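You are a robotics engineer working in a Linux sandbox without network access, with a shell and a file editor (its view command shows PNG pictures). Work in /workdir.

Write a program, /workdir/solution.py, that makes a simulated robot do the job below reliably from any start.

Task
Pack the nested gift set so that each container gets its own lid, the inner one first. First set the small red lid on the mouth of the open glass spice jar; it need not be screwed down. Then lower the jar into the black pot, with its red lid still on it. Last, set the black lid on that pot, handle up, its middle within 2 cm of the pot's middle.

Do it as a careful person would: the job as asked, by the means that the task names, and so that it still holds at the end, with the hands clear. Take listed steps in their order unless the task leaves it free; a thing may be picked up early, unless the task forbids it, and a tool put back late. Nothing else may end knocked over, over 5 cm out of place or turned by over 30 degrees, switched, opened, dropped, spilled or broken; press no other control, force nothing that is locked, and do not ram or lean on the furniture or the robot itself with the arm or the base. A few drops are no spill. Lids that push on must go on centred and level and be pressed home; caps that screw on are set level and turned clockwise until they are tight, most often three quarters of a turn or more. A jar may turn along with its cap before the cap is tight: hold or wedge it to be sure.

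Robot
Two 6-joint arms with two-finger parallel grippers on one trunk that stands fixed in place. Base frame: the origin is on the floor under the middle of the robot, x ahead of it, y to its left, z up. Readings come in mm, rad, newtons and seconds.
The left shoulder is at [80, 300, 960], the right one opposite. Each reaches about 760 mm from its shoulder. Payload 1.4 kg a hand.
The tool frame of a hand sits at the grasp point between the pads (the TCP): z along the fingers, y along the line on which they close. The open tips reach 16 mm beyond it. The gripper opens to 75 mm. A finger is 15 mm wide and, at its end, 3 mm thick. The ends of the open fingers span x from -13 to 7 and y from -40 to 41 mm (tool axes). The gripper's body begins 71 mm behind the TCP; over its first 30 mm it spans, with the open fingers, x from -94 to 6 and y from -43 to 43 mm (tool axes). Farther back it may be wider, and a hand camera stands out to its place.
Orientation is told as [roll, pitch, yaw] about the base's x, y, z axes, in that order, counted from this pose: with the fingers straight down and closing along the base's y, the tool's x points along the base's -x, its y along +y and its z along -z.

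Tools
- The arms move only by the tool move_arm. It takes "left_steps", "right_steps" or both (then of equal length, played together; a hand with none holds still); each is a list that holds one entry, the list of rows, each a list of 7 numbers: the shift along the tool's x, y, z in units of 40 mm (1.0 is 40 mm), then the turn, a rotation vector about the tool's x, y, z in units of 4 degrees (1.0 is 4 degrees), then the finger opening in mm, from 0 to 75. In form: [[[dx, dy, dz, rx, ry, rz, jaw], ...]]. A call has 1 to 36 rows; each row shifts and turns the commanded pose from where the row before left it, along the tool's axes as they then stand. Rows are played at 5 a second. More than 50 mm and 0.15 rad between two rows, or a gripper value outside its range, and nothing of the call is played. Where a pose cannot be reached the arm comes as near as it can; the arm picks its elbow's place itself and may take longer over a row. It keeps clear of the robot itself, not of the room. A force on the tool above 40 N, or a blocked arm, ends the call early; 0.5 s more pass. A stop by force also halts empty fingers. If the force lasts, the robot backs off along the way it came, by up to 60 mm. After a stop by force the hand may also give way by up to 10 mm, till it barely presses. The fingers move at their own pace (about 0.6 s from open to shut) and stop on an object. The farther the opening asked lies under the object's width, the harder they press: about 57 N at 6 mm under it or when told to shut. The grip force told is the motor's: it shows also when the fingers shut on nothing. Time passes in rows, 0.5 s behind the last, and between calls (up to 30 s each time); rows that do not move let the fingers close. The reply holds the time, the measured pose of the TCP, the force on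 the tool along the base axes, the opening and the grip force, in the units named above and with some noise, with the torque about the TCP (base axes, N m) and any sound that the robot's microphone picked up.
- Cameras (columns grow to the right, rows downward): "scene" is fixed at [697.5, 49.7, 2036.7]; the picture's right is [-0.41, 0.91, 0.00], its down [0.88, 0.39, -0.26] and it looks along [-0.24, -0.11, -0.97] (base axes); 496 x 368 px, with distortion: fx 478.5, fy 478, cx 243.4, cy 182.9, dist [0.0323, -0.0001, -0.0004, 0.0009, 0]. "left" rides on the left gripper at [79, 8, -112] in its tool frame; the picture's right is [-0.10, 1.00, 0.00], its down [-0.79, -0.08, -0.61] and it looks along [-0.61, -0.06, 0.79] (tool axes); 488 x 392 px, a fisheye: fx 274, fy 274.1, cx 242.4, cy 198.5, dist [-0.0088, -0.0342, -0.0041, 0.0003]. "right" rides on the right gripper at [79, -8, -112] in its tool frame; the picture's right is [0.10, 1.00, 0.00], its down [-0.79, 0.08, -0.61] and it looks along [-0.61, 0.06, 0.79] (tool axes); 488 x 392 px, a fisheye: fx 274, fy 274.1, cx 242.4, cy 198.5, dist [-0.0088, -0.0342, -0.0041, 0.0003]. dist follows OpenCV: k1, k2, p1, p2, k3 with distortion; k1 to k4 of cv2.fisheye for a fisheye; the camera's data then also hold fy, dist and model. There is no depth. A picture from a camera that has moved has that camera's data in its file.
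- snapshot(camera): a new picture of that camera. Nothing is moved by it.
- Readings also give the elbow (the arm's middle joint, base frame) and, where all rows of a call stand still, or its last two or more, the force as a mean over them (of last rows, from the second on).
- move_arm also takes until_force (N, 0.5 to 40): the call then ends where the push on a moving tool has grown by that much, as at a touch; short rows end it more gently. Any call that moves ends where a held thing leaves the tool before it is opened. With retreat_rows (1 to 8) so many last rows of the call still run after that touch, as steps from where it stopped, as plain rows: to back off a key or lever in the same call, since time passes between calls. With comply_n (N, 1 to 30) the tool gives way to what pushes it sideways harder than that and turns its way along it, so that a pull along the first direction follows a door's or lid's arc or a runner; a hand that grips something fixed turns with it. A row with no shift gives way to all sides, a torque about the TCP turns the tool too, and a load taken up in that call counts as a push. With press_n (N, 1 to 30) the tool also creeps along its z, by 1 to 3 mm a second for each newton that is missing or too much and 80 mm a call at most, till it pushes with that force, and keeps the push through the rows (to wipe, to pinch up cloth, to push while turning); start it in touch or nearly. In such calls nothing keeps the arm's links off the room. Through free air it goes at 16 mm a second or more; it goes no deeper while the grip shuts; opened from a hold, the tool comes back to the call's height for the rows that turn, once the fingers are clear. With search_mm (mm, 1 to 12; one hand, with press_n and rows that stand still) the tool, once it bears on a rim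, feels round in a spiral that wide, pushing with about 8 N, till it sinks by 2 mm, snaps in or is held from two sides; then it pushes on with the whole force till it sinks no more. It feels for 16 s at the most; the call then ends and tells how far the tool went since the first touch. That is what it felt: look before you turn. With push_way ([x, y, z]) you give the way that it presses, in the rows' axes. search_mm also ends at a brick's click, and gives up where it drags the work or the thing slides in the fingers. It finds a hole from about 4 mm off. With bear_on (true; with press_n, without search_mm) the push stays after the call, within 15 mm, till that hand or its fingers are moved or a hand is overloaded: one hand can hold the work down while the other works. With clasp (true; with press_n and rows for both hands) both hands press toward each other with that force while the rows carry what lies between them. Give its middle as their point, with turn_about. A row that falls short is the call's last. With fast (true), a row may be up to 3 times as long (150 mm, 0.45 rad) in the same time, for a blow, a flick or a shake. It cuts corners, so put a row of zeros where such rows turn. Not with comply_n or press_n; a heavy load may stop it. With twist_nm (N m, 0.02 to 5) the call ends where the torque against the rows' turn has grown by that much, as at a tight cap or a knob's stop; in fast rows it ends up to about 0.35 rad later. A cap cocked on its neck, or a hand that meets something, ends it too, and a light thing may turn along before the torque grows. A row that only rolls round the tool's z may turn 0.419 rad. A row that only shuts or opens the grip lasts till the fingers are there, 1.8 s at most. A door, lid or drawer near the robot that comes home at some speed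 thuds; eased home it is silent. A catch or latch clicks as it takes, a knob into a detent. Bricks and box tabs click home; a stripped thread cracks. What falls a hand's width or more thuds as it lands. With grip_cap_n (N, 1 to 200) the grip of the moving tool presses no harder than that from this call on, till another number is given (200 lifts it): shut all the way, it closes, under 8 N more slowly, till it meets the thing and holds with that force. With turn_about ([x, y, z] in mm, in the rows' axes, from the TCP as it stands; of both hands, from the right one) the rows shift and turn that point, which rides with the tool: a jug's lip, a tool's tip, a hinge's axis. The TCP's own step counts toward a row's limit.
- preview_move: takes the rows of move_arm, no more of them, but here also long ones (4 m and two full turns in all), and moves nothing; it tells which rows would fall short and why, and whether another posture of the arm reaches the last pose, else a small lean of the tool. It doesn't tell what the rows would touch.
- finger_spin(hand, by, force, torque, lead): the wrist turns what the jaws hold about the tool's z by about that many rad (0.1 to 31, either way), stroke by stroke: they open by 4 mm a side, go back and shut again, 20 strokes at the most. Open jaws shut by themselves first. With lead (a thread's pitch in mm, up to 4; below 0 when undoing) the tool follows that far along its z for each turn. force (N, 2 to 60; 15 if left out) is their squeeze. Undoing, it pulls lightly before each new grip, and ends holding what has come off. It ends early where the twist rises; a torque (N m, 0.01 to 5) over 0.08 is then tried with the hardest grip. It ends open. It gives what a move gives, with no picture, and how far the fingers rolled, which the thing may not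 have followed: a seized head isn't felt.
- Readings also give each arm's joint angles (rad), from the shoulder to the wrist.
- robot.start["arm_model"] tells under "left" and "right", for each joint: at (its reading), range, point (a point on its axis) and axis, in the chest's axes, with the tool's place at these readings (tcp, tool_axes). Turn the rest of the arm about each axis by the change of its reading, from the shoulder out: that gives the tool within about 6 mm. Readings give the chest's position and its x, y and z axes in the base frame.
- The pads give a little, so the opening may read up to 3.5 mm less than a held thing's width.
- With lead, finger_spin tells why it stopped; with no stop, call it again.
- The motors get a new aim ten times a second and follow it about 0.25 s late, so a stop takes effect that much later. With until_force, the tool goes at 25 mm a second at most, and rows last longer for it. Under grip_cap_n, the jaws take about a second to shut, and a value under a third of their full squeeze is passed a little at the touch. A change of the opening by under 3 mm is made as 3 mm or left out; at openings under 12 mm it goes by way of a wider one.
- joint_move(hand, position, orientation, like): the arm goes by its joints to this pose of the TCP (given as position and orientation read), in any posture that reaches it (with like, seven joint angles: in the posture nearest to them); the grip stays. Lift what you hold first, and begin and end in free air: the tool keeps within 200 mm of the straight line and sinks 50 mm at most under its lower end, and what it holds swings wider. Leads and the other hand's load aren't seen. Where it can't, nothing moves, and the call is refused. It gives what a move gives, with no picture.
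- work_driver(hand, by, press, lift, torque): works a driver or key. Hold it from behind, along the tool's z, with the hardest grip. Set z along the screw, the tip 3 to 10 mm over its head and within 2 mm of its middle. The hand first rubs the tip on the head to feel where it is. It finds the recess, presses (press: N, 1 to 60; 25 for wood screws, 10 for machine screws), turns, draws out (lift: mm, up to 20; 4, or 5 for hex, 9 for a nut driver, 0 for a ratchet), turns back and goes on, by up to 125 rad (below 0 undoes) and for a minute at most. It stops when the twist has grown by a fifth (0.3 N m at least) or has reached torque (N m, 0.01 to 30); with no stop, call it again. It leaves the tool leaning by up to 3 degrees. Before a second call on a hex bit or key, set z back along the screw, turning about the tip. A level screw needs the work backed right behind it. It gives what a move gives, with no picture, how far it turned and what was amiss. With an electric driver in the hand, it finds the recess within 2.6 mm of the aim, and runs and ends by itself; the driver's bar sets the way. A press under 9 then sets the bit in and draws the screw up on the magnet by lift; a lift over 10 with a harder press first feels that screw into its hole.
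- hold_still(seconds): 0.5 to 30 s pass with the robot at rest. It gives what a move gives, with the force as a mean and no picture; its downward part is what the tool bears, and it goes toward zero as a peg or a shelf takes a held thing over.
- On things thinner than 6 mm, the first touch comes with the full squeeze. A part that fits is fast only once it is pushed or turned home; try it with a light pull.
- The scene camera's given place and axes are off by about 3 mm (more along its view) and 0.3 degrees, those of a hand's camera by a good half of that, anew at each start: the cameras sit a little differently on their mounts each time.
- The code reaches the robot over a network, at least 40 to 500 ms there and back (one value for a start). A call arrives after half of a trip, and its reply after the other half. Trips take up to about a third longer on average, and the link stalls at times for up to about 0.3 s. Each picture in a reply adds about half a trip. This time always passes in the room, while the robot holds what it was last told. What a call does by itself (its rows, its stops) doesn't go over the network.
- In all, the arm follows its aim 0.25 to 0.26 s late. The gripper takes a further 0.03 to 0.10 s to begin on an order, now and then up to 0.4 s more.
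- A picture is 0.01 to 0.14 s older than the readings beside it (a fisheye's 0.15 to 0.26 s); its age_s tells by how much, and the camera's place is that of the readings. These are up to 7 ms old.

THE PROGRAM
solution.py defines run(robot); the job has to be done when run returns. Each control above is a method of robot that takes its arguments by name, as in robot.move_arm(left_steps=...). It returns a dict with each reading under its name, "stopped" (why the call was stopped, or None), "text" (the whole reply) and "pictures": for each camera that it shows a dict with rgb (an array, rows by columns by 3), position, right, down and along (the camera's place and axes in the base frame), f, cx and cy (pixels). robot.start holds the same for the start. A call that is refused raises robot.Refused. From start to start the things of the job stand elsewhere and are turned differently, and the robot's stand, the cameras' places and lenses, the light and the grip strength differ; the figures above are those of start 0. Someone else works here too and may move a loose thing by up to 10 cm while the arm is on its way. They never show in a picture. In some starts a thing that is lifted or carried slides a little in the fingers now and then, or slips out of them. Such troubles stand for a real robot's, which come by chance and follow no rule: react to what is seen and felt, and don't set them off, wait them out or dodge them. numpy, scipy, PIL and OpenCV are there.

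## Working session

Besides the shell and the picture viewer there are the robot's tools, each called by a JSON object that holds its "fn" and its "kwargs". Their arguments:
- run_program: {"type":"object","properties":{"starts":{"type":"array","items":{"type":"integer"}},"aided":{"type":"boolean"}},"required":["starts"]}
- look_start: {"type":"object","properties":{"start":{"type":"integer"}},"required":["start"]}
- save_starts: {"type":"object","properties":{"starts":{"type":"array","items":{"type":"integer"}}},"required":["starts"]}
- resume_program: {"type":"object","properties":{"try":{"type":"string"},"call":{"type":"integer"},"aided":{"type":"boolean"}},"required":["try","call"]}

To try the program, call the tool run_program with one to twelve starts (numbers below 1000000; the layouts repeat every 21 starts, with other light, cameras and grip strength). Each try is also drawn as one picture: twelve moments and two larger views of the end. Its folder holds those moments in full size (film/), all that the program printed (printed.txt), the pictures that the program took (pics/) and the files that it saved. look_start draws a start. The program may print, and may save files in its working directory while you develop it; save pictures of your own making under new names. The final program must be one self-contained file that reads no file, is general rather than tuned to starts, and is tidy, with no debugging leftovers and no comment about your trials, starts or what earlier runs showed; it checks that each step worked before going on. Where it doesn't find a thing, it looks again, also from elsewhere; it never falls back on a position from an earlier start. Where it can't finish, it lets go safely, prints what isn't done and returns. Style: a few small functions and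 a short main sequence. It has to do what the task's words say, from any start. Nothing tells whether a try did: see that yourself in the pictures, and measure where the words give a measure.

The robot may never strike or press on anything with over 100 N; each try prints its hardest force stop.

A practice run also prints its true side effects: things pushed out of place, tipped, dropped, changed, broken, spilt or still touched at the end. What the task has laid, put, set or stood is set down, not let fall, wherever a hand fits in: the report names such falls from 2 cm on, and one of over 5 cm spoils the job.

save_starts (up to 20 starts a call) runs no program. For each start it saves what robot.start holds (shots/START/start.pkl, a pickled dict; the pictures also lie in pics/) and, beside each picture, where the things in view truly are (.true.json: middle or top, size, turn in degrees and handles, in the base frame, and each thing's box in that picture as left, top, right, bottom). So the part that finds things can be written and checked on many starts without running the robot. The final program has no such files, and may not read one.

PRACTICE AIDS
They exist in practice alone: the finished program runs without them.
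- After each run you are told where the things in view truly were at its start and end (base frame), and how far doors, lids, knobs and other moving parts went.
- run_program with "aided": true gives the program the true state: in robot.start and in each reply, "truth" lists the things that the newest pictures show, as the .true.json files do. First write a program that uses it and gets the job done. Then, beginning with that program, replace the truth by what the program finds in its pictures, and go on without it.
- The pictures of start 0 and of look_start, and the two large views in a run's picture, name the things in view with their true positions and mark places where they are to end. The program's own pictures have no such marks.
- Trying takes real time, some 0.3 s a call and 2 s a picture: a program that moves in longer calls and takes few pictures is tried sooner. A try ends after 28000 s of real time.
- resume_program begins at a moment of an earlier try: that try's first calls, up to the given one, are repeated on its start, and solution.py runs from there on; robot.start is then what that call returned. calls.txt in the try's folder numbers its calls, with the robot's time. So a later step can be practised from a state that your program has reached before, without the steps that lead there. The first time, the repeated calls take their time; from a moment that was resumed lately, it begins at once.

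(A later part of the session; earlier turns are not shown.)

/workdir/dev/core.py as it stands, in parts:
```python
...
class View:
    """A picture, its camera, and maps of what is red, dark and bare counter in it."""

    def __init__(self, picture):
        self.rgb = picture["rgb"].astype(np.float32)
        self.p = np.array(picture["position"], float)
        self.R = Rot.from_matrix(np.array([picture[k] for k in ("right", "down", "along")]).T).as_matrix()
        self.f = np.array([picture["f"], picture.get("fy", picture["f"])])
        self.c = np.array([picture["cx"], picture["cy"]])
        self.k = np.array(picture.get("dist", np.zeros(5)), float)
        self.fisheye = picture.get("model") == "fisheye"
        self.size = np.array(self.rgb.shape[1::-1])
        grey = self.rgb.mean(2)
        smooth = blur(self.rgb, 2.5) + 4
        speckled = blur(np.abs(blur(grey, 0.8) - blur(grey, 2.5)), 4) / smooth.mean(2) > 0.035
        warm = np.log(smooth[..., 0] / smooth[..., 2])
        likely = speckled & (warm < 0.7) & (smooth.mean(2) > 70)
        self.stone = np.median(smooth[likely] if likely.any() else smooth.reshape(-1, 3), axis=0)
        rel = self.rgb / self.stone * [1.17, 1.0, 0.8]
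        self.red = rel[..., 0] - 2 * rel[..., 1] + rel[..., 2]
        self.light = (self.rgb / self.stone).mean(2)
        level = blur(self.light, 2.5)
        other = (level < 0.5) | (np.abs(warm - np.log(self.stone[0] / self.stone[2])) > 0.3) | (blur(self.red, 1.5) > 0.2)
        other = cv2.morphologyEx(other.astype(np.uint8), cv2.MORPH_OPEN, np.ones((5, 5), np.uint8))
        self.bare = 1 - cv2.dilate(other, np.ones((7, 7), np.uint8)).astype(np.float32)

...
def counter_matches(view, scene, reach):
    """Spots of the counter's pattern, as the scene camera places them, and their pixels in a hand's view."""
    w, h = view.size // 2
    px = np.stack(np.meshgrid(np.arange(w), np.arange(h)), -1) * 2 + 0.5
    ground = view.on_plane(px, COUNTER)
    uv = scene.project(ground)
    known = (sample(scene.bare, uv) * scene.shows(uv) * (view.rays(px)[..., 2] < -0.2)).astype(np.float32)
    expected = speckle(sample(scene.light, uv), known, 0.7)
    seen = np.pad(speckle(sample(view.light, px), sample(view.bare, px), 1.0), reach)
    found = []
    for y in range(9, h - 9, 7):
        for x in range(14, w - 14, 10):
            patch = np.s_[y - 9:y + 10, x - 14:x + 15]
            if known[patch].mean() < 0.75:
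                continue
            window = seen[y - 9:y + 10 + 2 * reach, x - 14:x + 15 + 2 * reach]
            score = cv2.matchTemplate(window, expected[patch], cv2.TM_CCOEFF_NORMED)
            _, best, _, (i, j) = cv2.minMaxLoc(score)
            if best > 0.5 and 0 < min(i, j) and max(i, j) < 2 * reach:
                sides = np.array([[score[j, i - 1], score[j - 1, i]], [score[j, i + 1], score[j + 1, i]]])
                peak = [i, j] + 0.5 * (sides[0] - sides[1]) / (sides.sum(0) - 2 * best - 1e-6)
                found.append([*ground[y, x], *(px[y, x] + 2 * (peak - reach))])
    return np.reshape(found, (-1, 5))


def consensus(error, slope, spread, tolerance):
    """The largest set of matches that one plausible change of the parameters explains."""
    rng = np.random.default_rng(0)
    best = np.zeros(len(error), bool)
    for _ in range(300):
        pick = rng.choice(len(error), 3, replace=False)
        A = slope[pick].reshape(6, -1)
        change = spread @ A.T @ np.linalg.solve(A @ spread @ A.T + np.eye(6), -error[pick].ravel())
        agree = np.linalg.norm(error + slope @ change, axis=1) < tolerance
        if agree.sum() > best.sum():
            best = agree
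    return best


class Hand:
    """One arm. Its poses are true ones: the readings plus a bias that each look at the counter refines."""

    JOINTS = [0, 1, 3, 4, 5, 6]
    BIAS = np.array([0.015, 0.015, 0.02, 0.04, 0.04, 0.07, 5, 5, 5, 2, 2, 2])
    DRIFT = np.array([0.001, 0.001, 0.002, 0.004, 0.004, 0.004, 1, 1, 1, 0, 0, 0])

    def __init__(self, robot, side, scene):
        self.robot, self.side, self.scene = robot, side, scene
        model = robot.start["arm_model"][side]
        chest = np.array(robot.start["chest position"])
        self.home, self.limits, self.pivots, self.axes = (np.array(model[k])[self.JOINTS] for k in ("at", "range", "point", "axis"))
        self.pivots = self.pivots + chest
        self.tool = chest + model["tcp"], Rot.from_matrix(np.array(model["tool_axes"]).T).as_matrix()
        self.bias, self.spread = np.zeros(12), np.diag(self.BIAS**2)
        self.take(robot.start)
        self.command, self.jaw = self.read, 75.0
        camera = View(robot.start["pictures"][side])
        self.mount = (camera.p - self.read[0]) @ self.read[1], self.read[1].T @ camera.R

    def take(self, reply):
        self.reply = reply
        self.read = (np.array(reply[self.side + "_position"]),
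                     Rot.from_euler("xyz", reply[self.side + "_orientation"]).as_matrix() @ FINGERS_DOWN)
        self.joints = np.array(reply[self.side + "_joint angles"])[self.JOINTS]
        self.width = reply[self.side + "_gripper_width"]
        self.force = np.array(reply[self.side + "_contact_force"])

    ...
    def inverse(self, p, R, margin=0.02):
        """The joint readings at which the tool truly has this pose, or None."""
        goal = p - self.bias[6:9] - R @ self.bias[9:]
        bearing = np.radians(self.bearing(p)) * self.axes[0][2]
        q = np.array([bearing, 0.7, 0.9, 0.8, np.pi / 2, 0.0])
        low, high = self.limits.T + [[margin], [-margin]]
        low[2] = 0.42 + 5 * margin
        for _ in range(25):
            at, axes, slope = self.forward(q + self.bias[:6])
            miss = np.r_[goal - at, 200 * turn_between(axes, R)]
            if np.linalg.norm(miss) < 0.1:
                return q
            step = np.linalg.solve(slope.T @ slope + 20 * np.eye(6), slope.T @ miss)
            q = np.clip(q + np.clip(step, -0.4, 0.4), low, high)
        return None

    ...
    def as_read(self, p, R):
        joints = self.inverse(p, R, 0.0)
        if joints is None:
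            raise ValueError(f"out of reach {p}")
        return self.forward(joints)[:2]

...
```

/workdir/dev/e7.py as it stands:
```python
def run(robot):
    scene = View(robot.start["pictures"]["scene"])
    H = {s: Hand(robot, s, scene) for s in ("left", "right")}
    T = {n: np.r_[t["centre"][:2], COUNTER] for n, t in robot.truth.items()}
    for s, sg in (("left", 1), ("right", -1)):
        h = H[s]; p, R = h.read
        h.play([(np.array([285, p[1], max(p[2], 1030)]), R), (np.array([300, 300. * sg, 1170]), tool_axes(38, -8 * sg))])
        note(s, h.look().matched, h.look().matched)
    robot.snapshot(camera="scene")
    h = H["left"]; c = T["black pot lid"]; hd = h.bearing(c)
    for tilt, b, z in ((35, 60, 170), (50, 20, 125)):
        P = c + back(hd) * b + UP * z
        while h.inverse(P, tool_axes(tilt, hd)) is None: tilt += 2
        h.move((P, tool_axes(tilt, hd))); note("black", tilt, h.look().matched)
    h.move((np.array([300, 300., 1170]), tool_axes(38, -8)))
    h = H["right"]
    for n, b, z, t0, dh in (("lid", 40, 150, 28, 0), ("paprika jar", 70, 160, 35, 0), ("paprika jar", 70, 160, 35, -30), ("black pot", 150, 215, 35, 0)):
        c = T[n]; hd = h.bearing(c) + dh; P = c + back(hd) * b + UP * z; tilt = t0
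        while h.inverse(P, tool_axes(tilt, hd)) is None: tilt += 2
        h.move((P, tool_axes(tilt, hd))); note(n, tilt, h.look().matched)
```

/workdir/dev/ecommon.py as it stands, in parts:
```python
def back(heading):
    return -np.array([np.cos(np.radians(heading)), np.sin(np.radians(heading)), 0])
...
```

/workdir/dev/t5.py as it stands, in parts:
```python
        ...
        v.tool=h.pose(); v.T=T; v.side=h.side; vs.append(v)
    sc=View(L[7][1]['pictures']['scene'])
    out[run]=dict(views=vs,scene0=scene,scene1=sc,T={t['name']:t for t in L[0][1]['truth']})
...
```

```bash
cd /workdir; cat > dev/main.py <<'E'
"""Pack the gift set: the red lid on the spice jar, the jar in the pot, the black lid on the pot.

Lengths are in mm. A thing's place is the middle of its bottom. A hand's aim is the position of
its TCP, its tilt (fingers forward of straight down) and its heading, both in degrees.
"""
from collections import namedtuple

import cv2
import numpy as np
from scipy.optimize import least_squares
from scipy.spatial.transform import Rotation as Rot

COUNTER = 914.0
CLEAR = COUNTER + 225
LID_SEAT, POT_FLOOR, POT_SEAT, POT_RIM = 88.0, 5.0, 132.0, 138.0
UP = np.array([0.0, 0.0, 1.0])
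FINGERS_DOWN = np.diag([-1.0, 1.0, -1.0])
GRID = np.stack(np.meshgrid(np.arange(330, 820, 5.0), np.arange(-600, 600, 5.0), COUNTER), -1).reshape(-1, 3)

# profile: (radius, height) rings; bands: the heights that have the thing's shade; span: its radius with handles;
# it is gripped at grip_height, grip_depth beyond the TCP, and is width wide there.
Thing = namedtuple("Thing", "name shade profile bands span width grip_height grip_depth")
RED_LID = Thing("the red lid", "red", ((18.9, 0.2), (18.5, 17)), ((0, 18),), 20, 38, 16, 5)
JAR = Thing("the jar", "red", ((19.1, 1.7), (21.3, 3.8), (20.3, 73)), ((1, 8), (54, 72)), 22, 42, 70, 8)
POT = Thing("the pot", "dark", ((72, 0), (76, 4), (79.3, 138)), ((0, 138),), 112, 4, 136, 8)
BLACK_LID = Thing("the black lid", "dark", ((79.7, 1.4), (82.1, 19.8), (77.2, 30), (40, 40)), ((0, 33),), 83, 12, 62, 3)
Hold = namedtuple("Hold", "thing offset tilt origin heading")


class Trouble(Exception):
    """A step can't go on from here."""


def turn(vector):
    return cv2.Rodrigues(np.asarray(vector, float))[0]


def turn_between(start, end):
    return cv2.Rodrigues(end @ start.T)[0].ravel()


def ahead(heading):
    return np.array([np.cos(np.radians(heading)), np.sin(np.radians(heading)), 0])


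def tool_axes(tilt, heading):
    return turn(UP * np.radians(heading)) @ turn([0, -np.radians(tilt), 0]) @ FINGERS_DOWN


def apart(a, b):
    return np.linalg.norm((a - b)[..., :2], axis=-1)


def blur(image, sigma):
    return cv2.GaussianBlur(image, (0, 0), sigma)


def sample(image, px):
    flat = np.asarray(px, np.float32).reshape(-1, px.shape[-2], 2)
    return cv2.remap(image, flat, None, cv2.INTER_LINEAR, borderMode=cv2.BORDER_REPLICATE).reshape(px.shape[:-1])


# ---------------------------------------------------------------- seeing

class View:
    """A picture, its camera, and maps of what is red, dark and bare counter in it."""

    def __init__(self, picture):
        rgb = picture["rgb"].astype(np.float32)
        self.p = np.array(picture["position"], float)
        self.R = Rot.from_matrix(np.array([picture[k] for k in ("right", "down", "along")]).T).as_matrix()
        self.f = np.array([picture["f"], picture.get("fy", picture["f"])])
        self.c = np.array([picture["cx"], picture["cy"]])
        self.k = np.array(picture.get("dist", np.zeros(5)), float)
        self.fisheye = picture.get("model") == "fisheye"
        self.size = np.array(rgb.shape[1::-1])
        grey, smooth = rgb.mean(2), blur(rgb, 2.5) + 4
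        speckled = blur(np.abs(blur(grey, 0.8) - blur(grey, 2.5)), 4) / smooth.mean(2) > 0.035
        warm = np.log(smooth[..., 0] / smooth[..., 2])
        likely = speckled & (warm < 0.7) & (smooth.mean(2) > 70)
        stone = np.median(smooth[likely] if likely.any() else smooth.reshape(-1, 3), axis=0)
        self.red = (rgb / stone) @ np.float32([1.17, -2.0, 0.8])
        self.light = (rgb / stone).mean(2)
        self.dark = np.clip(0.7 - self.light, 0, 0.55)
        other = (blur(self.light, 2.5) < 0.5) | (np.abs(warm - np.log(stone[0] / stone[2])) > 0.3) | (blur(self.red, 1.5) > 0.2)
        other = cv2.morphologyEx(other.astype(np.uint8), cv2.MORPH_OPEN, np.ones((5, 5), np.uint8))
        self.bare = 1 - cv2.dilate(other, np.ones((7, 7), np.uint8)).astype(np.float32)

    def bend(self, a):
        return a * np.polyval([*self.k[::-1], 1], a * a)

    def project(self, points, pose=None):
        p, R = pose or (self.p, self.R)
        q = (points - p) @ R
        if self.fisheye:
            r = np.hypot(q[..., 0], q[..., 1]) + 1e-9
            a = np.arctan2(r, q[..., 2])
            uv = q[..., :2] * (np.where(a < 1.35, self.bend(a), a) / r)[..., None]
        else:
            uv = q[..., :2] / np.maximum(q[..., 2:], 1.0)
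            r2 = np.minimum((uv**2).sum(-1, keepdims=True), 2.0)
            k1, k2, p1, p2, k3 = self.k
            uv = uv * (1 + r2 * (k1 + r2 * (k2 + r2 * k3)) + 2 * (uv @ [p2, p1])[..., None]) + r2 * [p2, p1]
        return uv * self.f + self.c

    def shows(self, px):
        inside = ((px > 1) & (px < self.size - 2)).all(-1)
        return inside & (np.linalg.norm(px - self.c, axis=-1) < 0.92 * self.f[0]) if self.fisheye else inside

    def rays(self, px):
        """The directions in which a fisheye's pixels look."""
        uv = (px - self.c) / self.f
        r = np.linalg.norm(uv, axis=-1, keepdims=True) + 1e-9
        angles = np.linspace(0, 1.35, 200)
        a = np.interp(r, self.bend(angles), angles)
        return np.concatenate([uv * np.sin(a) / r, np.cos(a)], -1) @ self.R.T


def speckle(light, bare, fine):
    g = np.log(np.maximum(light, 0) + 0.15)
    g = (blur(g, fine) - blur(g * bare, 4) / (blur(bare, 4) + 1e-3)) * bare
    return g / (np.sqrt(blur(g * g, 12)) + 0.02)


def counter_matches(view, scene, reach):
    """Spots of the counter's pattern, as the scene camera places them, and their pixels in a hand's view."""
    w, h = view.size // 2
    px = np.stack(np.meshgrid(np.arange(w), np.arange(h)), -1) * 2 + 0.5
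    rays = view.rays(px)
    ground = view.p + rays * (COUNTER - view.p[2]) / np.minimum(rays[..., 2:], -1e-3)
    uv = scene.project(ground)
    known = (sample(scene.bare, uv) * scene.shows(uv) * (rays[..., 2] < -0.2)).astype(np.float32)
    expected = speckle(sample(scene.light, uv), known, 0.7)
    seen = np.pad(speckle(sample(view.light, px), sample(view.bare, px), 1.0), reach)
    found = []
    for y in range(9, h - 9, 7):
        for x in range(14, w - 14, 10):
            patch = np.s_[y - 9:y + 10, x - 14:x + 15]
            if known[patch].mean() < 0.75:
                continue
            window = seen[y - 9:y + 10 + 2 * reach, x - 14:x + 15 + 2 * reach]
            score = cv2.matchTemplate(window, expected[patch], cv2.TM_CCOEFF_NORMED)
            _, best, _, (i, j) = cv2.minMaxLoc(score)
            if best > 0.5 and 0 < min(i, j) and max(i, j) < 2 * reach:
                sides = np.array([[score[j, i - 1], score[j - 1, i]], [score[j, i + 1], score[j + 1, i]]])
                peak = [i, j] + 0.5 * (sides[0] - sides[1]) / (sides.sum(0) - 2 * best - 1e-6)
                found.append([*ground[y, x], *(px[y, x] + 2 * (peak - reach))])
    return np.reshape(found, (-1, 5))


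def consensus(error, slope, spread, tolerance):
    """The largest set of matches that one plausible change of the parameters explains."""
    rng = np.random.default_rng(0)
    best = np.zeros(len(error), bool)
    for _ in range(300):
        three = rng.choice(len(error), 3, replace=False)
        A = slope[three].reshape(6, -1)
        change = spread @ A.T @ np.linalg.solve(A @ spread @ A.T + np.eye(6), -error[three].ravel())
        agree = np.linalg.norm(error + slope @ change, axis=1) < tolerance
        if agree.sum() > best.sum():
            best = agree
    return best


def likeness(view, thing, spots):
    """For each spot, how well the thing's shade fills the outline that it would have there, and ends at it."""
    image = np.clip(view.red / 0.45 if thing.shade == "red" else (blur(view.dark, 1) - 0.1) / 0.25, 0, 1)
    toward = (view.p - spots) * [1, 1, 0] / apart(view.p, spots)[:, None]
    frame = np.stack([toward, np.cross(UP, toward), np.broadcast_to(UP, toward.shape)], 1)
    a, radius = np.radians([-90, -65, -35, 0, 35, 65, 90]), max(thing.profile)[0]
    scores = []
    for low, high in thing.bands:
        gap = 4 + radius / 20
        lift, seen = min(gap, (high - low) / 2.5), []
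        for r, lo, hi in ((radius - gap, low + lift, high - lift), (radius + gap, low - lift, high + lift)):
            ring = np.r_[np.c_[r * np.cos(a), r * np.sin(a), lo + 0 * a], np.c_[-r * np.cos(a), r * np.sin(a), hi + 0 * a],
                         [[0, r, (lo + hi) / 2], [0, -r, (lo + hi) / 2]]]
            px = view.project(spots[:, None] + ring @ frame)
            seen.append(sample(image, px))
        scores.append((seen[0] * (1 - seen[1]) * view.shows(px)).mean(1))
    return np.prod(scores, 0) ** (1 / len(scores))


def outline(view, thing, place, axes, n=90):
    """Points of a thing, in its own frame, that lie on its outline in a view, and the outward normals in the picture."""
    body = np.array([r * ahead(a) + h * UP for r, h in thing.profile for a in range(0, 360, 9)])
    q = place + body @ axes.T - view.p
    middle = q.mean(0) / np.linalg.norm(q.mean(0))
    side = np.cross(middle, view.R[:, 1] + 0.01)
    flat = q @ np.array([side, np.cross(middle, side)]).T / np.maximum(q @ middle, 1)[:, None]
    hull = cv2.convexHull(flat.astype(np.float32), returnPoints=False)[:, 0]
    hull = np.r_[hull, hull[0]]
    along = np.r_[0, np.cumsum(np.linalg.norm(np.diff(flat[hull], axis=0), axis=1))]
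    points = np.stack([np.interp(np.arange(n) * along[-1] / n, along, body[hull, k]) for k in range(3)], 1)
    px = view.project(place + points @ axes.T)
    normals = (np.roll(px, -1, 0) - np.roll(px, 1, 0)) @ [[0, -1], [1, 0]]
    normals *= np.sign(((px - px.mean(0)) * normals).sum()) / (np.linalg.norm(normals, axis=1, keepdims=True) + 1e-9)
    keep = view.shows(px) & np.any([(low <= points[:, 2]) & (points[:, 2] <= high) for low, high in thing.bands], 0)
    return points[keep], normals[keep]


def edges(view, thing, place, axes, reach):
    """Outline points, their normals, the pixels within reach where the thing's shade falls off, and whether it does."""
    points, normals = outline(view, thing, place, axes)
    if not len(points):
        return points, normals, normals, np.zeros(0, bool)
    px, steps = view.project(place + points @ axes.T), np.arange(-reach, reach + 0.01, 0.25)
    image, rays = getattr(view, thing.shade), px[:, None] + normals[:, None] * steps[:, None]
    fall = sample(image, rays - 1.5 * normals[:, None]) - sample(image, rays + 1.5 * normals[:, None])
    peak = np.maximum(fall - 0.7 * fall.max(1, keepdims=True), 0) + 1e-9
    return points, normals, px + normals * (peak @ steps / peak.sum(1))[:, None], fall.max(1) > 0.13


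def fit(views, thing, place, axes=np.eye(3), rise=0.3, lean=0.002, reaches=(12, 6, 4, 2.5, 2.5)):
    """Fit a thing's outline to the views; rise (mm) and lean (rad) tell how unsure its height and its axis are.

    Returns its place, its axes and the share of the outline that lies on an edge."""
    def pose(x):
        return place + x[:3], turn([x[3], x[4], 0]) @ axes

    def miss(x):
        at, R = pose(x)
        return np.concatenate([((view.project(at + points @ R.T) - edge) * normals).sum(1)
                               for view, (points, normals, edge, _) in zip(views, found)])

    x, spread = np.zeros(5), np.array([10, 10, rise, lean, lean])
    for reach in reaches:
        found = [edges(view, thing, *pose(x), reach) for view in views]
        good = np.concatenate([one[3] for one in found])
        if good.sum() < 8:
            return place, axes, 0.0
        scale = reach / 5
        x = least_squares(lambda x: np.r_[scale * np.arctan(miss(x)[good] / scale), x / spread], x, x_scale=spread).x
    return *pose(x), float((good & (np.abs(miss(x)) < 1.2)).mean())


def handle_heading(views, place):
    """The direction of the black lid's handle, an arch that is lighter than the dome beside it."""
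    s, headings = np.linspace(-26, 26, 14), np.arange(0, 180, 3)
    arch = np.array([[np.c_[s, side * y + 0 * s, 69 - s * s / 48] for y in (8.5, 13.5)] for side in (-1, 1)])
    points = np.array([place + arch @ turn(UP * np.radians(heading)).T for heading in headings])
    light = sum(sample(np.log(blur(view.light, 0.7) + 0.05), view.project(points)) for view in views)
    return headings[(light[:, :, 0] - light[:, :, 1]).mean((1, 2)).argmax()]


# ---------------------------------------------------------------- moving

class Hand:
    """One arm. Its poses are true ones: the readings plus a bias that each look at the counter refines."""

    JOINTS = [0, 1, 3, 4, 5, 6]
    BIAS = np.array([0.015, 0.015, 0.02, 0.04, 0.04, 0.07, 5, 5, 5, 2, 2, 2])
    DRIFT = np.array([0.001, 0.001, 0.002, 0.004, 0.004, 0.004, 1, 1, 1, 0, 0, 0])
    SAG = np.array([0, 0.5, 0.5, 4, 4, 4]) * 1e-4

    def __init__(self, robot, side):
        self.robot, self.side = robot, side
        model, chest = robot.start["arm_model"][side], np.array(robot.start["chest position"])
        self.home, self.limits, self.pivots, self.axes = (np.array(model[k])[self.JOINTS] for k in ("at", "range", "point", "axis"))
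        self.pivots = self.pivots + chest
        self.tool = chest + model["tcp"], Rot.from_matrix(np.array(model["tool_axes"]).T).as_matrix()
        self.bias, self.spread = np.zeros(12), np.diag(self.BIAS**2)
        self.jaw, self.hold, self.load = 75.0, None, 0.0
        self.take(robot.start)
        self.rebase()
        camera = View(robot.start["pictures"][side])
        self.mount = (camera.p - self.read[0]) @ self.read[1], self.read[1].T @ camera.R

    def take(self, reply):
        self.read = (np.array(reply[self.side + "_position"]),
                     Rot.from_euler("xyz", reply[self.side + "_orientation"]).as_matrix() @ FINGERS_DOWN)
        self.joints = np.array(reply[self.side + "_joint angles"])[self.JOINTS]
        self.width = reply[self.side + "_gripper_width"]

    def rebase(self):
        """Go on from where the tool has got to."""
        p, R = self.pose()
        self.command, self.lag = self.read, np.zeros(6)
        self.aim = np.r_[p, np.degrees([np.arctan2(-R[2, 0], -R[2, 2]), np.arctan2(-R[0, 1], R[1, 1])])]

    def forward(self, joints):
        """The tool's position and axes at these joint angles, and their slope."""
        shift, R, pivots, axes = np.zeros(3), np.eye(3), [], []
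        for angle, pivot, axis in zip(joints - self.home, self.pivots, self.axes):
            pivots.append(R @ pivot + shift)
            axes.append(R @ axis)
            R = R @ turn(axis * angle)
            shift = pivots[-1] - R @ pivot
        p = R @ self.tool[0] + shift
        return p, R @ self.tool[1], np.hstack([np.cross(axes, p - pivots), 200 * np.array(axes)]).T

    def inverse(self, p, R):
        """The joint readings at which the tool truly has this pose, or None."""
        goal = p - self.bias[6:9] - R @ self.bias[9:]
        joints = np.array([np.radians(self.bearing(p)), 0.7, 0.9, 0.8, np.pi / 2, 0.0])
        low, high = self.limits.T + [[0.02], [-0.02]]
        low[2] = 0.52
        for _ in range(15):
            at, axes, slope = self.forward(joints + self.bias[:6])
            miss = np.r_[goal - at, 200 * turn_between(axes, R)]
            if np.linalg.norm(miss) < 0.1:
                return joints
            step = np.linalg.solve(slope.T @ slope + 20 * np.eye(6), slope.T @ miss)
            joints = np.clip(joints + np.clip(step, -0.4, 0.4), low, high)
        return None

    def least_tilt(self, p, tilt, heading):
        """The least tilt, from this one on, at which the arm reaches p; 90 if there is none."""
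        if self.inverse(p, tool_axes(tilt, heading)) is not None:
            return tilt
        high = 90.0
        while high - tilt > 0.7:
            middle = (tilt + high) / 2
            tilt, high = (middle, high) if self.inverse(p, tool_axes(middle, heading)) is None else (tilt, middle)
        return high

    def bearing(self, p):
        return np.degrees(np.arctan2(p[1] - self.pivots[0][1], p[0] - self.pivots[0][0]))

    def distance(self, p):
        return apart(p, self.pivots[0])

    def pose(self, bias=None):
        bias = self.bias if bias is None else bias
        p0, R0, _ = self.forward(self.joints)
        p1, R1, _ = self.forward(self.joints + bias[:6])
        R = R1 @ R0.T @ self.read[1]
        return self.read[0] + p1 - p0 + bias[6:9] + R @ bias[9:], R

    def camera(self, bias=None):
        p, R = self.pose(bias)
        return p + R @ self.mount[0], R @ self.mount[1]

    def register(self, view, scene):
        """Correct the bias by matching the counter's pattern in a view of this hand's, and place the view by it."""
        def error(bias):
            return view.project(found[:, :3], self.camera(bias)) - found[:, 3:]

        bias = before = self.bias
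        self.spread = self.spread + np.diag(self.DRIFT**2)
        weight = np.linalg.cholesky(np.linalg.inv(self.spread)).T
        for reach, tolerance in ((26, 4.0), (6, 2.0), (3, 1.3))[0 if self.spread[5, 5] > 0.02**2 else 1:]:
            view.p, view.R = self.camera(bias)
            found = counter_matches(view, scene, reach)
            if len(found) < 12:
                break
            slope = np.stack([(error(bias + d) - error(bias)) / d.sum() for d in np.diag(self.BIAS / 100)], -1)
            agree = consensus(error(bias), slope, self.spread, tolerance)
            if agree.sum() < max(12, 0.3 * len(found)):
                break
            found = found[agree]
            solved = least_squares(lambda x: np.r_[error(x).ravel(), weight @ (x - before)], bias, x_scale=self.BIAS)
            bias = solved.x
        else:
            self.bias, self.spread = bias, np.linalg.inv(solved.jac.T @ solved.jac)
        view.p, view.R = self.camera()

    def play(self, poses, step):
        """Command these poses, in the readings' terms, by rows of at most step mm."""
        rows, (p0, R0) = [], self.command
        for p1, R1 in poses:
            spin = R0.T @ turn_between(R0, R1)
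            n = int(max(np.linalg.norm(p1 - p0) / step, np.linalg.norm(spin) / min(0.12, step / 200))) + 1
            for i in range(n):
                shift = (p1 - p0) @ R0 @ turn(spin * i / n)
                rows.append([*(shift / n / 40).tolist(), *(np.degrees(spin) / n / 4).tolist(), float(self.jaw)])
            p0, R0 = p1, R1
        self.command = p0, R0
        for first in range(0, len(rows), 36):
            reply = self.robot.move_arm(**{self.side + "_steps": [rows[first:first + 36]]})
            self.take(reply)
            if reply["stopped"] or "out of reach" in reply["text"]:
                self.rebase()
                raise Trouble(f"the {self.side} arm stopped short: {reply['stopped'] or 'out of reach'}")

    def move(self, p, tilt, heading, step=30.0):
        """Go straight to this aim, tilting more wherever the arm would not reach otherwise."""
        goal, poses = np.r_[p, tilt, heading], []
        for *at, tilt, heading in np.linspace(self.aim, goal, int(np.linalg.norm(goal - self.aim) / 29) + 2)[1:]:
            axes = tool_axes(self.least_tilt(np.array(at), tilt, heading), heading)
            joints = self.inverse(np.array(at), axes)
            if joints is None:
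                raise Trouble(f"the {self.side} arm doesn't reach that far")
            joints = joints + self.lag + self.load * self.SAG * self.forward(joints)[2][2]
            poses.append(self.forward(np.clip(joints, *self.limits.T))[:2])
        self.aim, self.aimed_axes = goal, axes
        self.play(poses, step)

    def travel(self, p, tilt, heading):
        """Take the empty hand to this aim by a way that is above everything on the counter."""
        self.lag = np.zeros(6)
        if np.linalg.norm(p - self.aim[:3]) > 1:
            self.move(np.r_[self.aim[:2], max(self.aim[2], CLEAR)], *self.aim[3:])
            self.move(np.r_[p[:2], max(p[2], CLEAR)], tilt, heading)
            self.move(p, tilt, heading)

    def correct(self, gain):
        """Add a share of what friction and sag leave between the tool and its aim to the commands to come."""
        at, axes = self.pose()
        miss = np.r_[(self.aim[:3] - at) * gain, 200 * 0.3 * turn_between(axes, self.aimed_axes)]
        self.lag = np.clip(self.lag + np.linalg.solve(self.forward(self.joints)[2], miss), -0.12, 0.12)

    def settle(self, p, tilt, heading, step=12.0):
        self.move(p, tilt, heading, step)
        for _ in range(5):
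            if np.linalg.norm(p - self.pose()[0]) < 3:
                break
            self.correct(0.6)
            self.move(p, tilt, heading, step)

    def sink(self, p, tilt, heading, step=2.0):
        """Go down to this aim in short, corrected steps, or till something bears the tool; returns the height left."""
        start, goal, heights = self.aim, np.r_[p, tilt, heading], [self.pose()[0][2]]
        while heights[-1] > p[2] + step / 2:
            down = step * len(heights)
            x, y, _, tilt, heading = start + (goal - start) * min(1, down / max(start[2] - p[2], step))
            if len(heights) > 7 and heights[-5] - heights[-1] < step / 2 or down > start[2] - p[2] + 25:
                self.move([x, y, self.aim[2] + 3 * step], tilt, heading)
                break
            self.correct([0.6, 0.6, 0])
            self.move([x, y, start[2] - down], tilt, heading)
            heights.append(self.pose()[0][2])
        return heights[-1] - p[2]

    def bear(self, load):
        """Take up the sag that the black lid's weight brings (1), or give it back (0)."""
        if load != self.load:
            self.load = load
            self.move(self.aim[:3], *self.aim[3:], step=4.0)

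    def grip(self, jaw):
        self.jaw = jaw
        self.play([self.command], 30.0)

    def holding_at(self, place, heading):
        """The aim at which the held thing is upright at this place."""
        return place - tool_axes(self.hold.tilt, heading) @ self.hold.offset, self.hold.tilt, heading

    def held_pose(self):
        p, R = self.pose()
        return p + R @ self.hold.offset, R @ tool_axes(self.hold.tilt, self.aim[4]).T

    def release(self):
        """Open a little and back out along the fingers."""
        self.bear(0.0)
        self.hold = None
        self.grip(min(75.0, self.width + 24))
        self.move(self.aim[:3] - 45 * tool_axes(*self.aim[3:])[:, 2], *self.aim[3:], step=8.0)


class Cell:
    """The two hands, the cameras, and where the things were last seen."""

    def __init__(self, robot):
        self.robot, self.scene = robot, View(robot.start["pictures"]["scene"])
        self.left, self.right = Hand(robot, "left"), Hand(robot, "right")
        self.places, self.axes, self.views, self.pot_drawn = {}, {}, [], False

    def look(self, *cameras):
        views = [View(self.robot.snapshot(camera=name)["pictures"][name]) for name in cameras]
        for name, view in zip(cameras, views):
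            if name != "scene":
                getattr(self, name).register(view, self.scene)
        return views

    def stand_back(self, shift=0.0):
        for hand, side in ((self.right, -1), (self.left, 1)):
            hand.jaw = 75.0
            hand.travel(np.array([300, side * (300 + shift), COUNTER + 256]), 38, -side * (8 + shift / 8))

    def find(self, views, thing, spots, needed, **unsure):
        """Look for a thing at these spots; True if it is at one of them."""
        scores = sum(likeness(view, thing, spots) for view in views)
        place, axes, share = fit(views, thing, spots[scores.argmax()], reaches=(4, 3, 2.5, 2.5), **unsure)
        found = scores.max() > needed and share > 0.3
        if found:
            self.places[thing], self.axes[thing] = place, axes
        return found

    def confirm(self, views, thing, **unsure):
        """Refine a thing's place; it must be about where it was last seen."""
        place, axes, share = fit(views, thing, self.places[thing], self.axes[thing], **unsure)
        if share < 0.3 or apart(place, self.places[thing]) > 12:
            raise Trouble(f"{thing.name} isn't where it was")
        self.places[thing], self.axes[thing] = place, axes
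        return place

    def room(self, p, heading, *moved):
        """The gap between a hand that reaches low to p and the tall things other than the moved ones."""
        trail = p - np.outer(np.linspace(0, 200, 11), ahead(heading))
        return min([apart(trail, self.places[thing]).min() - thing.span - 40
                    for thing in (POT, JAR) if thing in self.places and thing not in moved], default=np.inf)


# ---------------------------------------------------------------- handling

def choose_aim(cell, hand, thing, tilt, along=None):
    """A tilt, from the given one on, and a heading to grip a thing at: clear of the others, and along a handle if it has one."""
    place = cell.places[thing]
    options = []
    for offset in range(-60, 61, 5):
        heading = hand.bearing(place) + offset
        needed = hand.least_tilt(place + UP * (thing.grip_height + 30), tilt, heading)
        skew = abs(offset) if along is None else abs((heading - along + 90) % 180 - 90) + 0.2 * abs(offset)
        crowding = max(0, 15 - cell.room(place, heading, thing, *([] if place[2] < COUNTER + 40 else [POT, JAR])))
        options.append((skew + 2 * crowding + (needed - tilt) + 20 * max(0, needed - 66), needed, heading))
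    return min(options)[1:]


def pick(cell, hand, thing, tilt, heading):
    """Grip a thing, looking again on the way to it."""
    def grasp(above):
        return cell.places[thing] + UP * (thing.grip_height + above) - thing.grip_depth * tool_axes(tilt, heading)[:, 2]

    height = max(COUNTER + 160, grasp(50)[2])
    hand.travel(np.r_[(cell.places[thing] - 90 * ahead(heading))[:2], height], 35, heading)
    cell.confirm(cell.look(hand.side), thing)
    hand.move(grasp(40) - 40 * ahead(heading), tilt, heading, 20.0)
    hand.settle(grasp(22), tilt, heading)
    cell.confirm(cell.look(hand.side), thing, rise=1.5)
    if hand.sink(grasp(0), tilt, heading) > 6:
        raise Trouble(f"the fingers don't get round {thing.name}")
    cell.confirm(cell.look(hand.side), thing, rise=1.5)
    hand.grip(0.0)
    if not thing.width - 5 < hand.width < thing.width + 14:
        raise Trouble(f"the fingers missed {thing.name}")
    p, R = hand.pose()
    upright = np.degrees(np.arctan2(-R[2, 0], -R[2, 2]))
    hand.hold = Hold(thing, (cell.places[thing] - p) @ R * [1, 0, 1], upright, cell.places[thing], heading)


def check_hold(hand, views):
    """See how the thing now lies in the fingers."""
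    thing = hand.hold.thing
    place, axes, share = fit(views, thing, *hand.held_pose(), rise=5, lean=0.1)
    if share < 0.3 or hand.width < thing.width - 6:
        raise Trouble(f"{thing.name} has slipped")
    p, R = hand.pose()
    up = axes[:, 2] @ R
    hand.hold = hand.hold._replace(offset=(place - p) @ R, tilt=np.degrees(np.arctan2(-up[0], -up[2])))


def lift(hand, height):
    """Raise the held thing, where it is, to this height over the counter."""
    hand.settle(*hand.holding_at(np.r_[hand.held_pose()[0][:2], COUNTER + height], hand.aim[4]), step=10.0)


def set_down(hand, place, heading):
    """Lower the held thing to a place just under it; returns how far above that it is borne."""
    return hand.sink(*hand.holding_at(place - 1.5 * UP, heading)) - 1.5


def let_go(hand):
    """After trouble: put back what the hand still holds, and draw the hand back."""
    if hand.hold and hand.width > hand.hold.thing.width - 6:
        origin, heading = hand.hold.origin, hand.hold.heading
        height = hand.held_pose()[0][2] - COUNTER
        height = POT_RIM + 25 if height > 40 or apart(hand.aim[:3], origin) > 60 else height + 20
        lift(hand, height)
        hand.move(*hand.holding_at(np.r_[origin[:2], COUNTER + height], heading), step=12.0)
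        hand.settle(*hand.holding_at(origin + 20 * UP, heading))
        set_down(hand, origin, heading)
    if hand.aim[2] < CLEAR and hand.aim[0] > 340:
        hand.release()
    hand.hold, hand.load = None, 0.0


# ---------------------------------------------------------------- the job

def fetch_jar(cell):
    """Stand the jar on a free spot near enough for the right hand to reach over it at a small tilt."""
    hand, jar = cell.right, cell.places[JAR]

    def cost(spot):
        way = np.linspace(jar, spot, 6)[1:]
        crowding = max(0, 30 - min(cell.room(p, hand.bearing(p), JAR) for p in way))
        crowding += max(0, 110 - apart(spot, cell.places[RED_LID])) * (cell.places[RED_LID][2] < COUNTER + 40)
        around = spot + 50 * np.array([ahead(a) for a in range(0, 360, 20)])
        return apart(spot, jar) + 10 * crowding + 300 * (1 - sample(cell.scene.bare, cell.scene.project(around)).mean())

    spot = min((np.r_[hand.pivots[0][:2], COUNTER] + 490 * ahead(a) for a in range(-30, 31, 3)), key=cost)
    pick(cell, hand, JAR, *choose_aim(cell, hand, JAR, 35))
    lift(hand, 28)
    hand.settle(*hand.holding_at(spot + 28 * UP, hand.bearing(spot)))
    check_hold(hand, cell.look("right"))
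    set_down(hand, spot, hand.bearing(spot))
    hand.release()


def cap_jar(cell):
    hand = cell.right
    heading = hand.bearing(cell.places[JAR])
    tilt = hand.least_tilt(cell.places[JAR] + UP * (LID_SEAT + 50), 33, heading)
    pick(cell, hand, RED_LID, *choose_aim(cell, hand, RED_LID, tilt))
    lift(hand, LID_SEAT + 42)
    hand.move(*hand.holding_at(cell.places[JAR] + UP * (LID_SEAT + 42) - 80 * ahead(heading), heading), step=15.0)
    views = cell.look("right")
    check_hold(hand, views)
    jar = cell.confirm(views, JAR)
    for miss in (0, 2.5, -2.5, 5, -5):
        seat = jar + UP * LID_SEAT + miss * ahead(heading)
        hand.settle(*hand.holding_at(seat + 34 * UP, heading))
        views = cell.look("right")
        check_hold(hand, views)
        cell.confirm(views, JAR)
        if set_down(hand, seat, heading) < 5:
            return hand.release()
    raise Trouble("the red lid doesn't go on the jar")


def draw_pot(cell):
    """Pinch the pot's rim at its side and draw the pot a little nearer, so that the hand can reach down into it."""
    hand, pot = cell.right, cell.places[POT]
    way = ahead(hand.bearing(pot)) * min(42, hand.distance(pot) - 545)
    heading = hand.bearing(pot)
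    side = 79 * ahead(heading - 90) + UP * POT.grip_height
    tilt = hand.least_tilt(pot + side + 25 * UP, 35, heading)
    side -= POT.grip_depth * tool_axes(tilt, heading)[:, 2]
    hand.jaw = 35.0
    hand.travel(pot + side + 60 * UP - 60 * ahead(heading), tilt, heading)
    pot = cell.confirm(cell.look("scene", "left", "right"), POT)
    hand.settle(pot + side + 25 * UP, tilt, heading)
    if hand.sink(pot + side, tilt, heading) > 6:
        raise Trouble("the fingers don't get round the pot's rim")
    hand.grip(0.0)
    cell.pot_drawn = True
    hand.settle(hand.aim[:3] - way, tilt, heading, step=3.0)
    hand.release()


def pack_jar(cell):
    hand = cell.right
    heading = hand.bearing(cell.places[POT])
    beyond = 18 * ahead(heading)
    tilt = hand.least_tilt(cell.places[POT] + beyond + UP * (POT_FLOOR + JAR.grip_height + 6) - 6 * ahead(heading), 33, heading)
    pick(cell, hand, JAR, *choose_aim(cell, hand, JAR, tilt))
    lift(hand, POT_RIM + 20)
    hand.settle(*hand.holding_at(cell.places[POT] + UP * (POT_RIM + 20) - 25 * ahead(heading), heading))
    *others, own = cell.look("scene", "left", "right")
    check_hold(hand, [own])
    floor = cell.confirm(others, POT) + beyond + UP * POT_FLOOR
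    if hand.sink(*hand.holding_at(floor + 20 * UP, heading), step=5.0) > 10 or set_down(hand, floor, heading) > 12:
        raise Trouble("the jar doesn't get down into the pot")
    hand.release()


def cover_pot(cell):
    hand = cell.left
    heading = hand.bearing(cell.places[POT])
    tilt = hand.least_tilt(cell.places[POT] + UP * (POT_SEAT + BLACK_LID.grip_height + 25), 35, heading)
    along = handle_heading(cell.views, cell.places[BLACK_LID])
    pick(cell, hand, BLACK_LID, *choose_aim(cell, hand, BLACK_LID, tilt, along))
    hand.bear(1.0)
    lift(hand, POT_RIM + 35)
    hand.settle(*hand.holding_at(cell.places[POT] + UP * (POT_RIM + 35), heading))
    views = cell.look("scene", "right")
    check_hold(hand, views)
    seat = cell.confirm(views, POT) + UP * POT_SEAT
    set_down(hand, seat, heading)
    hand.release()


def next_step(cell, shift):
    """Survey the counter with both hands drawn back; returns the step that is due, or None when the job is done."""
    cell.stand_back(shift)
    views = cell.views = cell.look("scene", "left", "right")
    cell.scene, cell.places = views[0], {}
    if not cell.find(views, POT, GRID, 1.0):
        raise Trouble("the pot isn't to be seen")
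    pot = cell.places[POT]
    if not cell.find(views, BLACK_LID, GRID[apart(GRID, pot) > 140], 1.2):
        if not cell.find(views, BLACK_LID, GRID[apart(GRID, pot) < 60] + UP * POT_SEAT, 0.5, rise=10, lean=0.15):
            raise Trouble("the black lid isn't to be seen")
        cover = cell.places[BLACK_LID]
        return None if apart(cover, pot) < 12 and abs(cover[2] - COUNTER - POT_SEAT) < 8 else cover_pot
    outside = GRID[apart(GRID, pot) > 90]
    if not cell.find(views, RED_LID, np.r_[outside, GRID + UP * (LID_SEAT + 2)], 0.6, rise=5, lean=0.1):
        raise Trouble("the red lid isn't to be seen")
    lid = cell.places[RED_LID]
    if apart(lid, pot) < 75:
        return cover_pot
    on_jar = lid[2] > COUNTER + 40
    if not cell.find(views[1:], JAR, outside[(apart(outside, lid) < 30) == on_jar], 0.25):
        raise Trouble("the jar isn't to be seen")
    if not on_jar or lid[2] > COUNTER + LID_SEAT + 5:
        return fetch_jar if cell.right.distance(cell.places[JAR]) > 525 and not on_jar else cap_jar
    return draw_pot if cell.right.distance(pot) > 570 and not cell.pot_drawn else pack_jar


def run(robot):
    cell, shift = Cell(robot), 0.0
    for _ in range(9):
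        try:
            step = next_step(cell, shift)
            if step is None:
                return
            step(cell)
        except Trouble as trouble:
            print(f"Trying again: {trouble}.")
            for hand in (cell.right, cell.left):
                let_go(hand)
    cell.stand_back()
    print("Not done")
E
cat > dev/rec.py <<'E'


import pickle, traceback, time
LOG, NOTES, TRUTH = [], [], {}
np.set_printoptions(precision=1, suppress=True, linewidth=200)
TN = {RED_LID: "lid", JAR: "paprika jar", POT: "black pot", BLACK_LID: "black pot lid"}
class Recorder:
    def __init__(self, robot):
        self._r = robot; self.start = robot.start; self.Refused = robot.Refused
        TRUTH.update({t["name"]: t for t in robot.start.get("truth", [])})
        LOG.append(("start", robot.start))
    def __getattr__(self, name):
        f = getattr(self._r, name)
        def call(**kw):
            rep = f(**kw)
            LOG.append(("snap" if name == "snapshot" else name, rep))
            TRUTH.update({t["name"]: t for t in rep.get("truth", [])})
            if rep.get("stopped") or "out of reach" in rep.get("text", ""): note("STOP", rep["stopped"], rep["text"][:300].replace("\n", " | "))
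            return rep
        return call
def note(*a):
    NOTES.append(f"[{len(LOG)-1}] " + " ".join(f"{x:.2f}" if isinstance(x, float) else str(x) for x in a))
def tplace(thing):
    t = TRUTH.get(TN[thing])
    return None if t is None else np.r_[t["centre"][:2], t["foot_top_z"][0]]
def wrap(owner, name, after=None, before=None):
    f = owner[name] if isinstance(owner, dict) else getattr(owner, name)
    def g(*a, **k):
        if before: before(*a, **k)
        r = f(*a, **k)
        if after: after(r, *a, **k)
        return r
    g.__name__ = name
    owner.__setitem__(name, g) if isinstance(owner, dict) else setattr(owner, name, g)
G = globals(); FITS = []
def _fit(r, views, thing, place, axes=np.eye(3), **k):
    t = tplace(thing)
    FITS.append((len(LOG) - 1, thing.name, [(v.call, v.p, v.R) for v in views], place, axes, k, r, TRUTH.get(TN[thing])))
    note("  fit", thing.name, len(views), r[0], "moved", r[0] - place, "lean", np.degrees(r[1][:2, 2]), "q", r[2], *(["| err", r[0] - t, "tilt", TRUTH[TN[thing]]["tilt"]] if t is not None else []))
wrap(G, "fit", _fit)
wrap(View, "__init__", lambda r, v, pic: setattr(v, "call", len(LOG) - 1))
_lk = {}
def _like(r, view, thing, spots): _lk.setdefault(thing, []).append(r)
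wrap(G, "likeness", _like)
def _find(r, cell, views, thing, spots, needed, **k):
    s = np.array(_lk.pop(thing)); t = s.sum(0); i = t.argmax(); far = np.linalg.norm(spots - spots[i], axis=1) > 45
    note("  find", thing.name, r, (s[:, i] * 100).astype(int), "next", float(t[far].max()) if far.any() else 0)
wrap(Cell, "find", _find)
def _reg0(h, view, scene): h._p0 = h.pose(); h._b0 = h.bias
wrap(Hand, "register", lambda r, h, v, s: note("  look", h.side, "MISS" if h.bias is h._b0 else "", h.pose()[0] - h._p0[0], np.degrees(turn_between(h._p0[1], h.pose()[1]))), _reg0)
def _st(tag):
    return lambda r, h, p, *a, **k: note(" ", tag, h.side, np.array(p), np.array(a[:2]), "miss", h.pose()[0] - p, np.degrees(turn_between(h.aimed_axes, h.pose()[1])), "tilt", float(np.degrees(np.arccos(-h.aimed_axes[2, 2]))), "lag", h.lag * 1000, "" if r is None else float(r))
wrap(Hand, "settle", _st("settle")); wrap(Hand, "sink", _st("sink"))
wrap(Hand, "grip", lambda r, h, j: note("  grip", h.side, float(j), "->", h.width))
wrap(G, "check_hold", lambda r, h, *a: note("  hold", h.hold.offset, float(h.hold.tilt), "w", h.width))
wrap(G, "pick", lambda r, c, h, *a: note("  hold", h.hold.offset, float(h.hold.tilt)))
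wrap(G, "choose_aim", lambda r, c, h, th, *a: note("  aim", th.name, np.array(r), "bearing", float(h.bearing(c.places[th])), a, TRUTH.get(TN[th], {}).get("yaw")))
for _n in ("fetch_jar", "cap_jar", "draw_pot", "pack_jar", "cover_pot", "next_step", "let_go"):
    wrap(G, _n, before=lambda *a, _n=_n: note("==", _n))
wrap(Trouble, "__init__", before=lambda s, *a: note("TROUBLE", *a))
_run = run
def run(robot):
    t0 = time.process_time()
    try:
        _run(Recorder(robot))
    except Exception:
        note(traceback.format_exc()); raise
    finally:
        note("cpu", time.process_time() - t0)
        pickle.dump((LOG, FITS), open("log.pkl", "wb"))
        open("notes.txt", "w").write("\n".join(NOTES) + "\n")
E
cat > dev/t10.py <<'E'
import pickle,time,sys
exec(open('dev/main.py').read())
np.set_printoptions(precision=1,suppress=True,linewidth=200)
# offline: fake perfect robot, real pictures for the first survey
for run_ in ('010_start42','010_start55','010_start56','010_start61','010_start47'):
    L=pickle.load(open(f'runs/{run_}/log.pkl','rb'))
    class R: start=L[0][1]
    c=Cell(R); vs=[View(L[7][1]['pictures']['scene'])]
    last=None; seen={}
    for tag,rep in L[1:8]:
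        if tag!='snap': c.left.take(rep); c.right.take(rep); continue
        for cam,pic in rep['pictures'].items():
            if cam!='scene' and cam not in seen: v=View(pic); getattr(c,cam).register(v,c.scene); seen[cam]=v
    vs+=[seen['left'],seen['right']]
    c.stand_back=lambda s:None; c.look=lambda *a:vs
    t=time.time(); st=next_step(c,0); T={x['name']:x for x in R.start['truth']}
    print(run_,st.__name__,round(time.time()-t,1),[(c.places[th]-T[n]['centre'])[:2] for th,n in ((RED_LID,'lid'),(JAR,'paprika jar'),(POT,'black pot'),(BLACK_LID,'black pot lid'))])
    t=time.time(); print('  ',choose_aim(c,c.right,JAR,35),c.right.bearing(c.places[JAR]),choose_aim(c,c.left,BLACK_LID,50,handle_heading(vs,c.places[BLACK_LID])),T['black pot lid']['yaw'],round(time.time()-t,1))
E
python dev/t10.py
```

```text
Traceback (most recent call last):
  File "/workdir/dev/t10.py", line 16, in <module>
    t=time.time(); st=next_step(c,0); T={x['name']:x for x in R.start['truth']}
                      ~~~~~~~~~^^^^^
  File "<string>", line 677, in next_step
  File "<string>", line 473, in find
  File "<string>", line 473, in <genexpr>
  File "<string>", line 179, in likeness
  File "<string>", line 60, in sample
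cv2.error: OpenCV(4.12.0) /io/opencv/modules/imgproc/src/imgwarp.cpp:1713: error: (-215:Assertion failed) dst.cols < SHRT_MAX && dst.rows < SHRT_MAX && src.cols < SHRT_MAX && src.rows < SHRT_MAX in function 'remap'
```

```bash
cd /workdir; python - <<'E'
s=open('dev/main.py').read()
a=s.index("    flat = np.asarray(px, np.float32)"); b=s.index("# ----",a)
s=s[:a]+'    return map_coordinates(image, [px[..., 1], px[..., 0]], order=1, mode="nearest")\n\n\n'+s[b:]
s=s.replace("from scipy.optimize","from scipy.ndimage import map_coordinates\nfrom scipy.optimize")
open('dev/main.py','w').write(s)
E
wc dev/main.py; python dev/t10.py
```

```text
  703  4317 34106 dev/main.py
010_start42 fetch_jar 2.7 [array([-7.5,  2.8]), array([-8.6,  3.3]), array([-6.7,  4.8]), array([-8.4,  5.6])]
   (44.0234375, np.float64(0.8137658276278721)) 0.8137658276278721 (50, np.float64(-17.206729231221956)) -20.0 0.5
010_start55 fetch_jar 2.1 [array([13.5, -5.2]), array([11.3, -3.3]), array([12.9, -5.9]), array([10.8, -6.2])]
   (65.078125, np.float64(44.84089169254461)) 14.840891692544607 (50, np.float64(-19.93590250901144)) 161.0 0.4
010_start56 fetch_jar 2.1 [array([-1.4,  3.5]), array([-7. ,  3.2]), array([-0.9,  3.5]), array([-3.2,  1.7])]
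   (59.4921875, np.float64(0.0901342417221488)) 0.0901342417221488 (53.75, np.float64(-43.344037150864665)) 131.0 0.5
010_start61 cap_jar 2.7 [array([-4.3,  0.8]), array([-5.3,  0.2]), array([-1.9,  0.6]), array([-2.9,  0. ])]
   (35, np.float64(-4.422832606350947)) -4.422832606350947 (50, np.float64(-16.964342676079035)) -19.0 0.1
010_start47 fetch_jar 2.3 [array([ 0.7, -1.1]), array([-1.8, -2.1]), array([ 3.1, -2.1]), array([ 2.2, -2.8])]
   (52.6171875, np.float64(2.5777853561445574)) 2.5777853561445574 (50, np.float64(-13.092083575427155)) -16.0 0.5
```

```bash
cd /workdir; cat dev/main.py dev/rec.py > solution.py
```

```text
(no output)
```

{"fn": "run_program", "kwargs": {"starts": [4], "aided": true}}

```text
start 4: the program ran to its end; ended at 432 s after 422 calls; force stops 0; side effects: none; picture: runs/011_start4/film.png
truly, at the start (base frame, mm): lid middle [510.0, -270.0, 923.0], turned -90.0 degrees; paprika jar middle [635.0, -188.0, 964.0], turned 123.0 degrees; black pot middle [472.0, 16.0, 983.0], turned -150.0 degrees; black pot lid middle [597.0, 299.0, 949.0], turned 1.0 degrees
truly, at the end (base frame, mm): black pot middle [472.0, 16.0, 983.0], turned -150.0 degrees; black pot lid middle [469.0, 18.0, 1085.0], turned -35.0 degrees
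Trying again: the jar has slipped.
Trying again: the red lid doesn't go on the jar.
```

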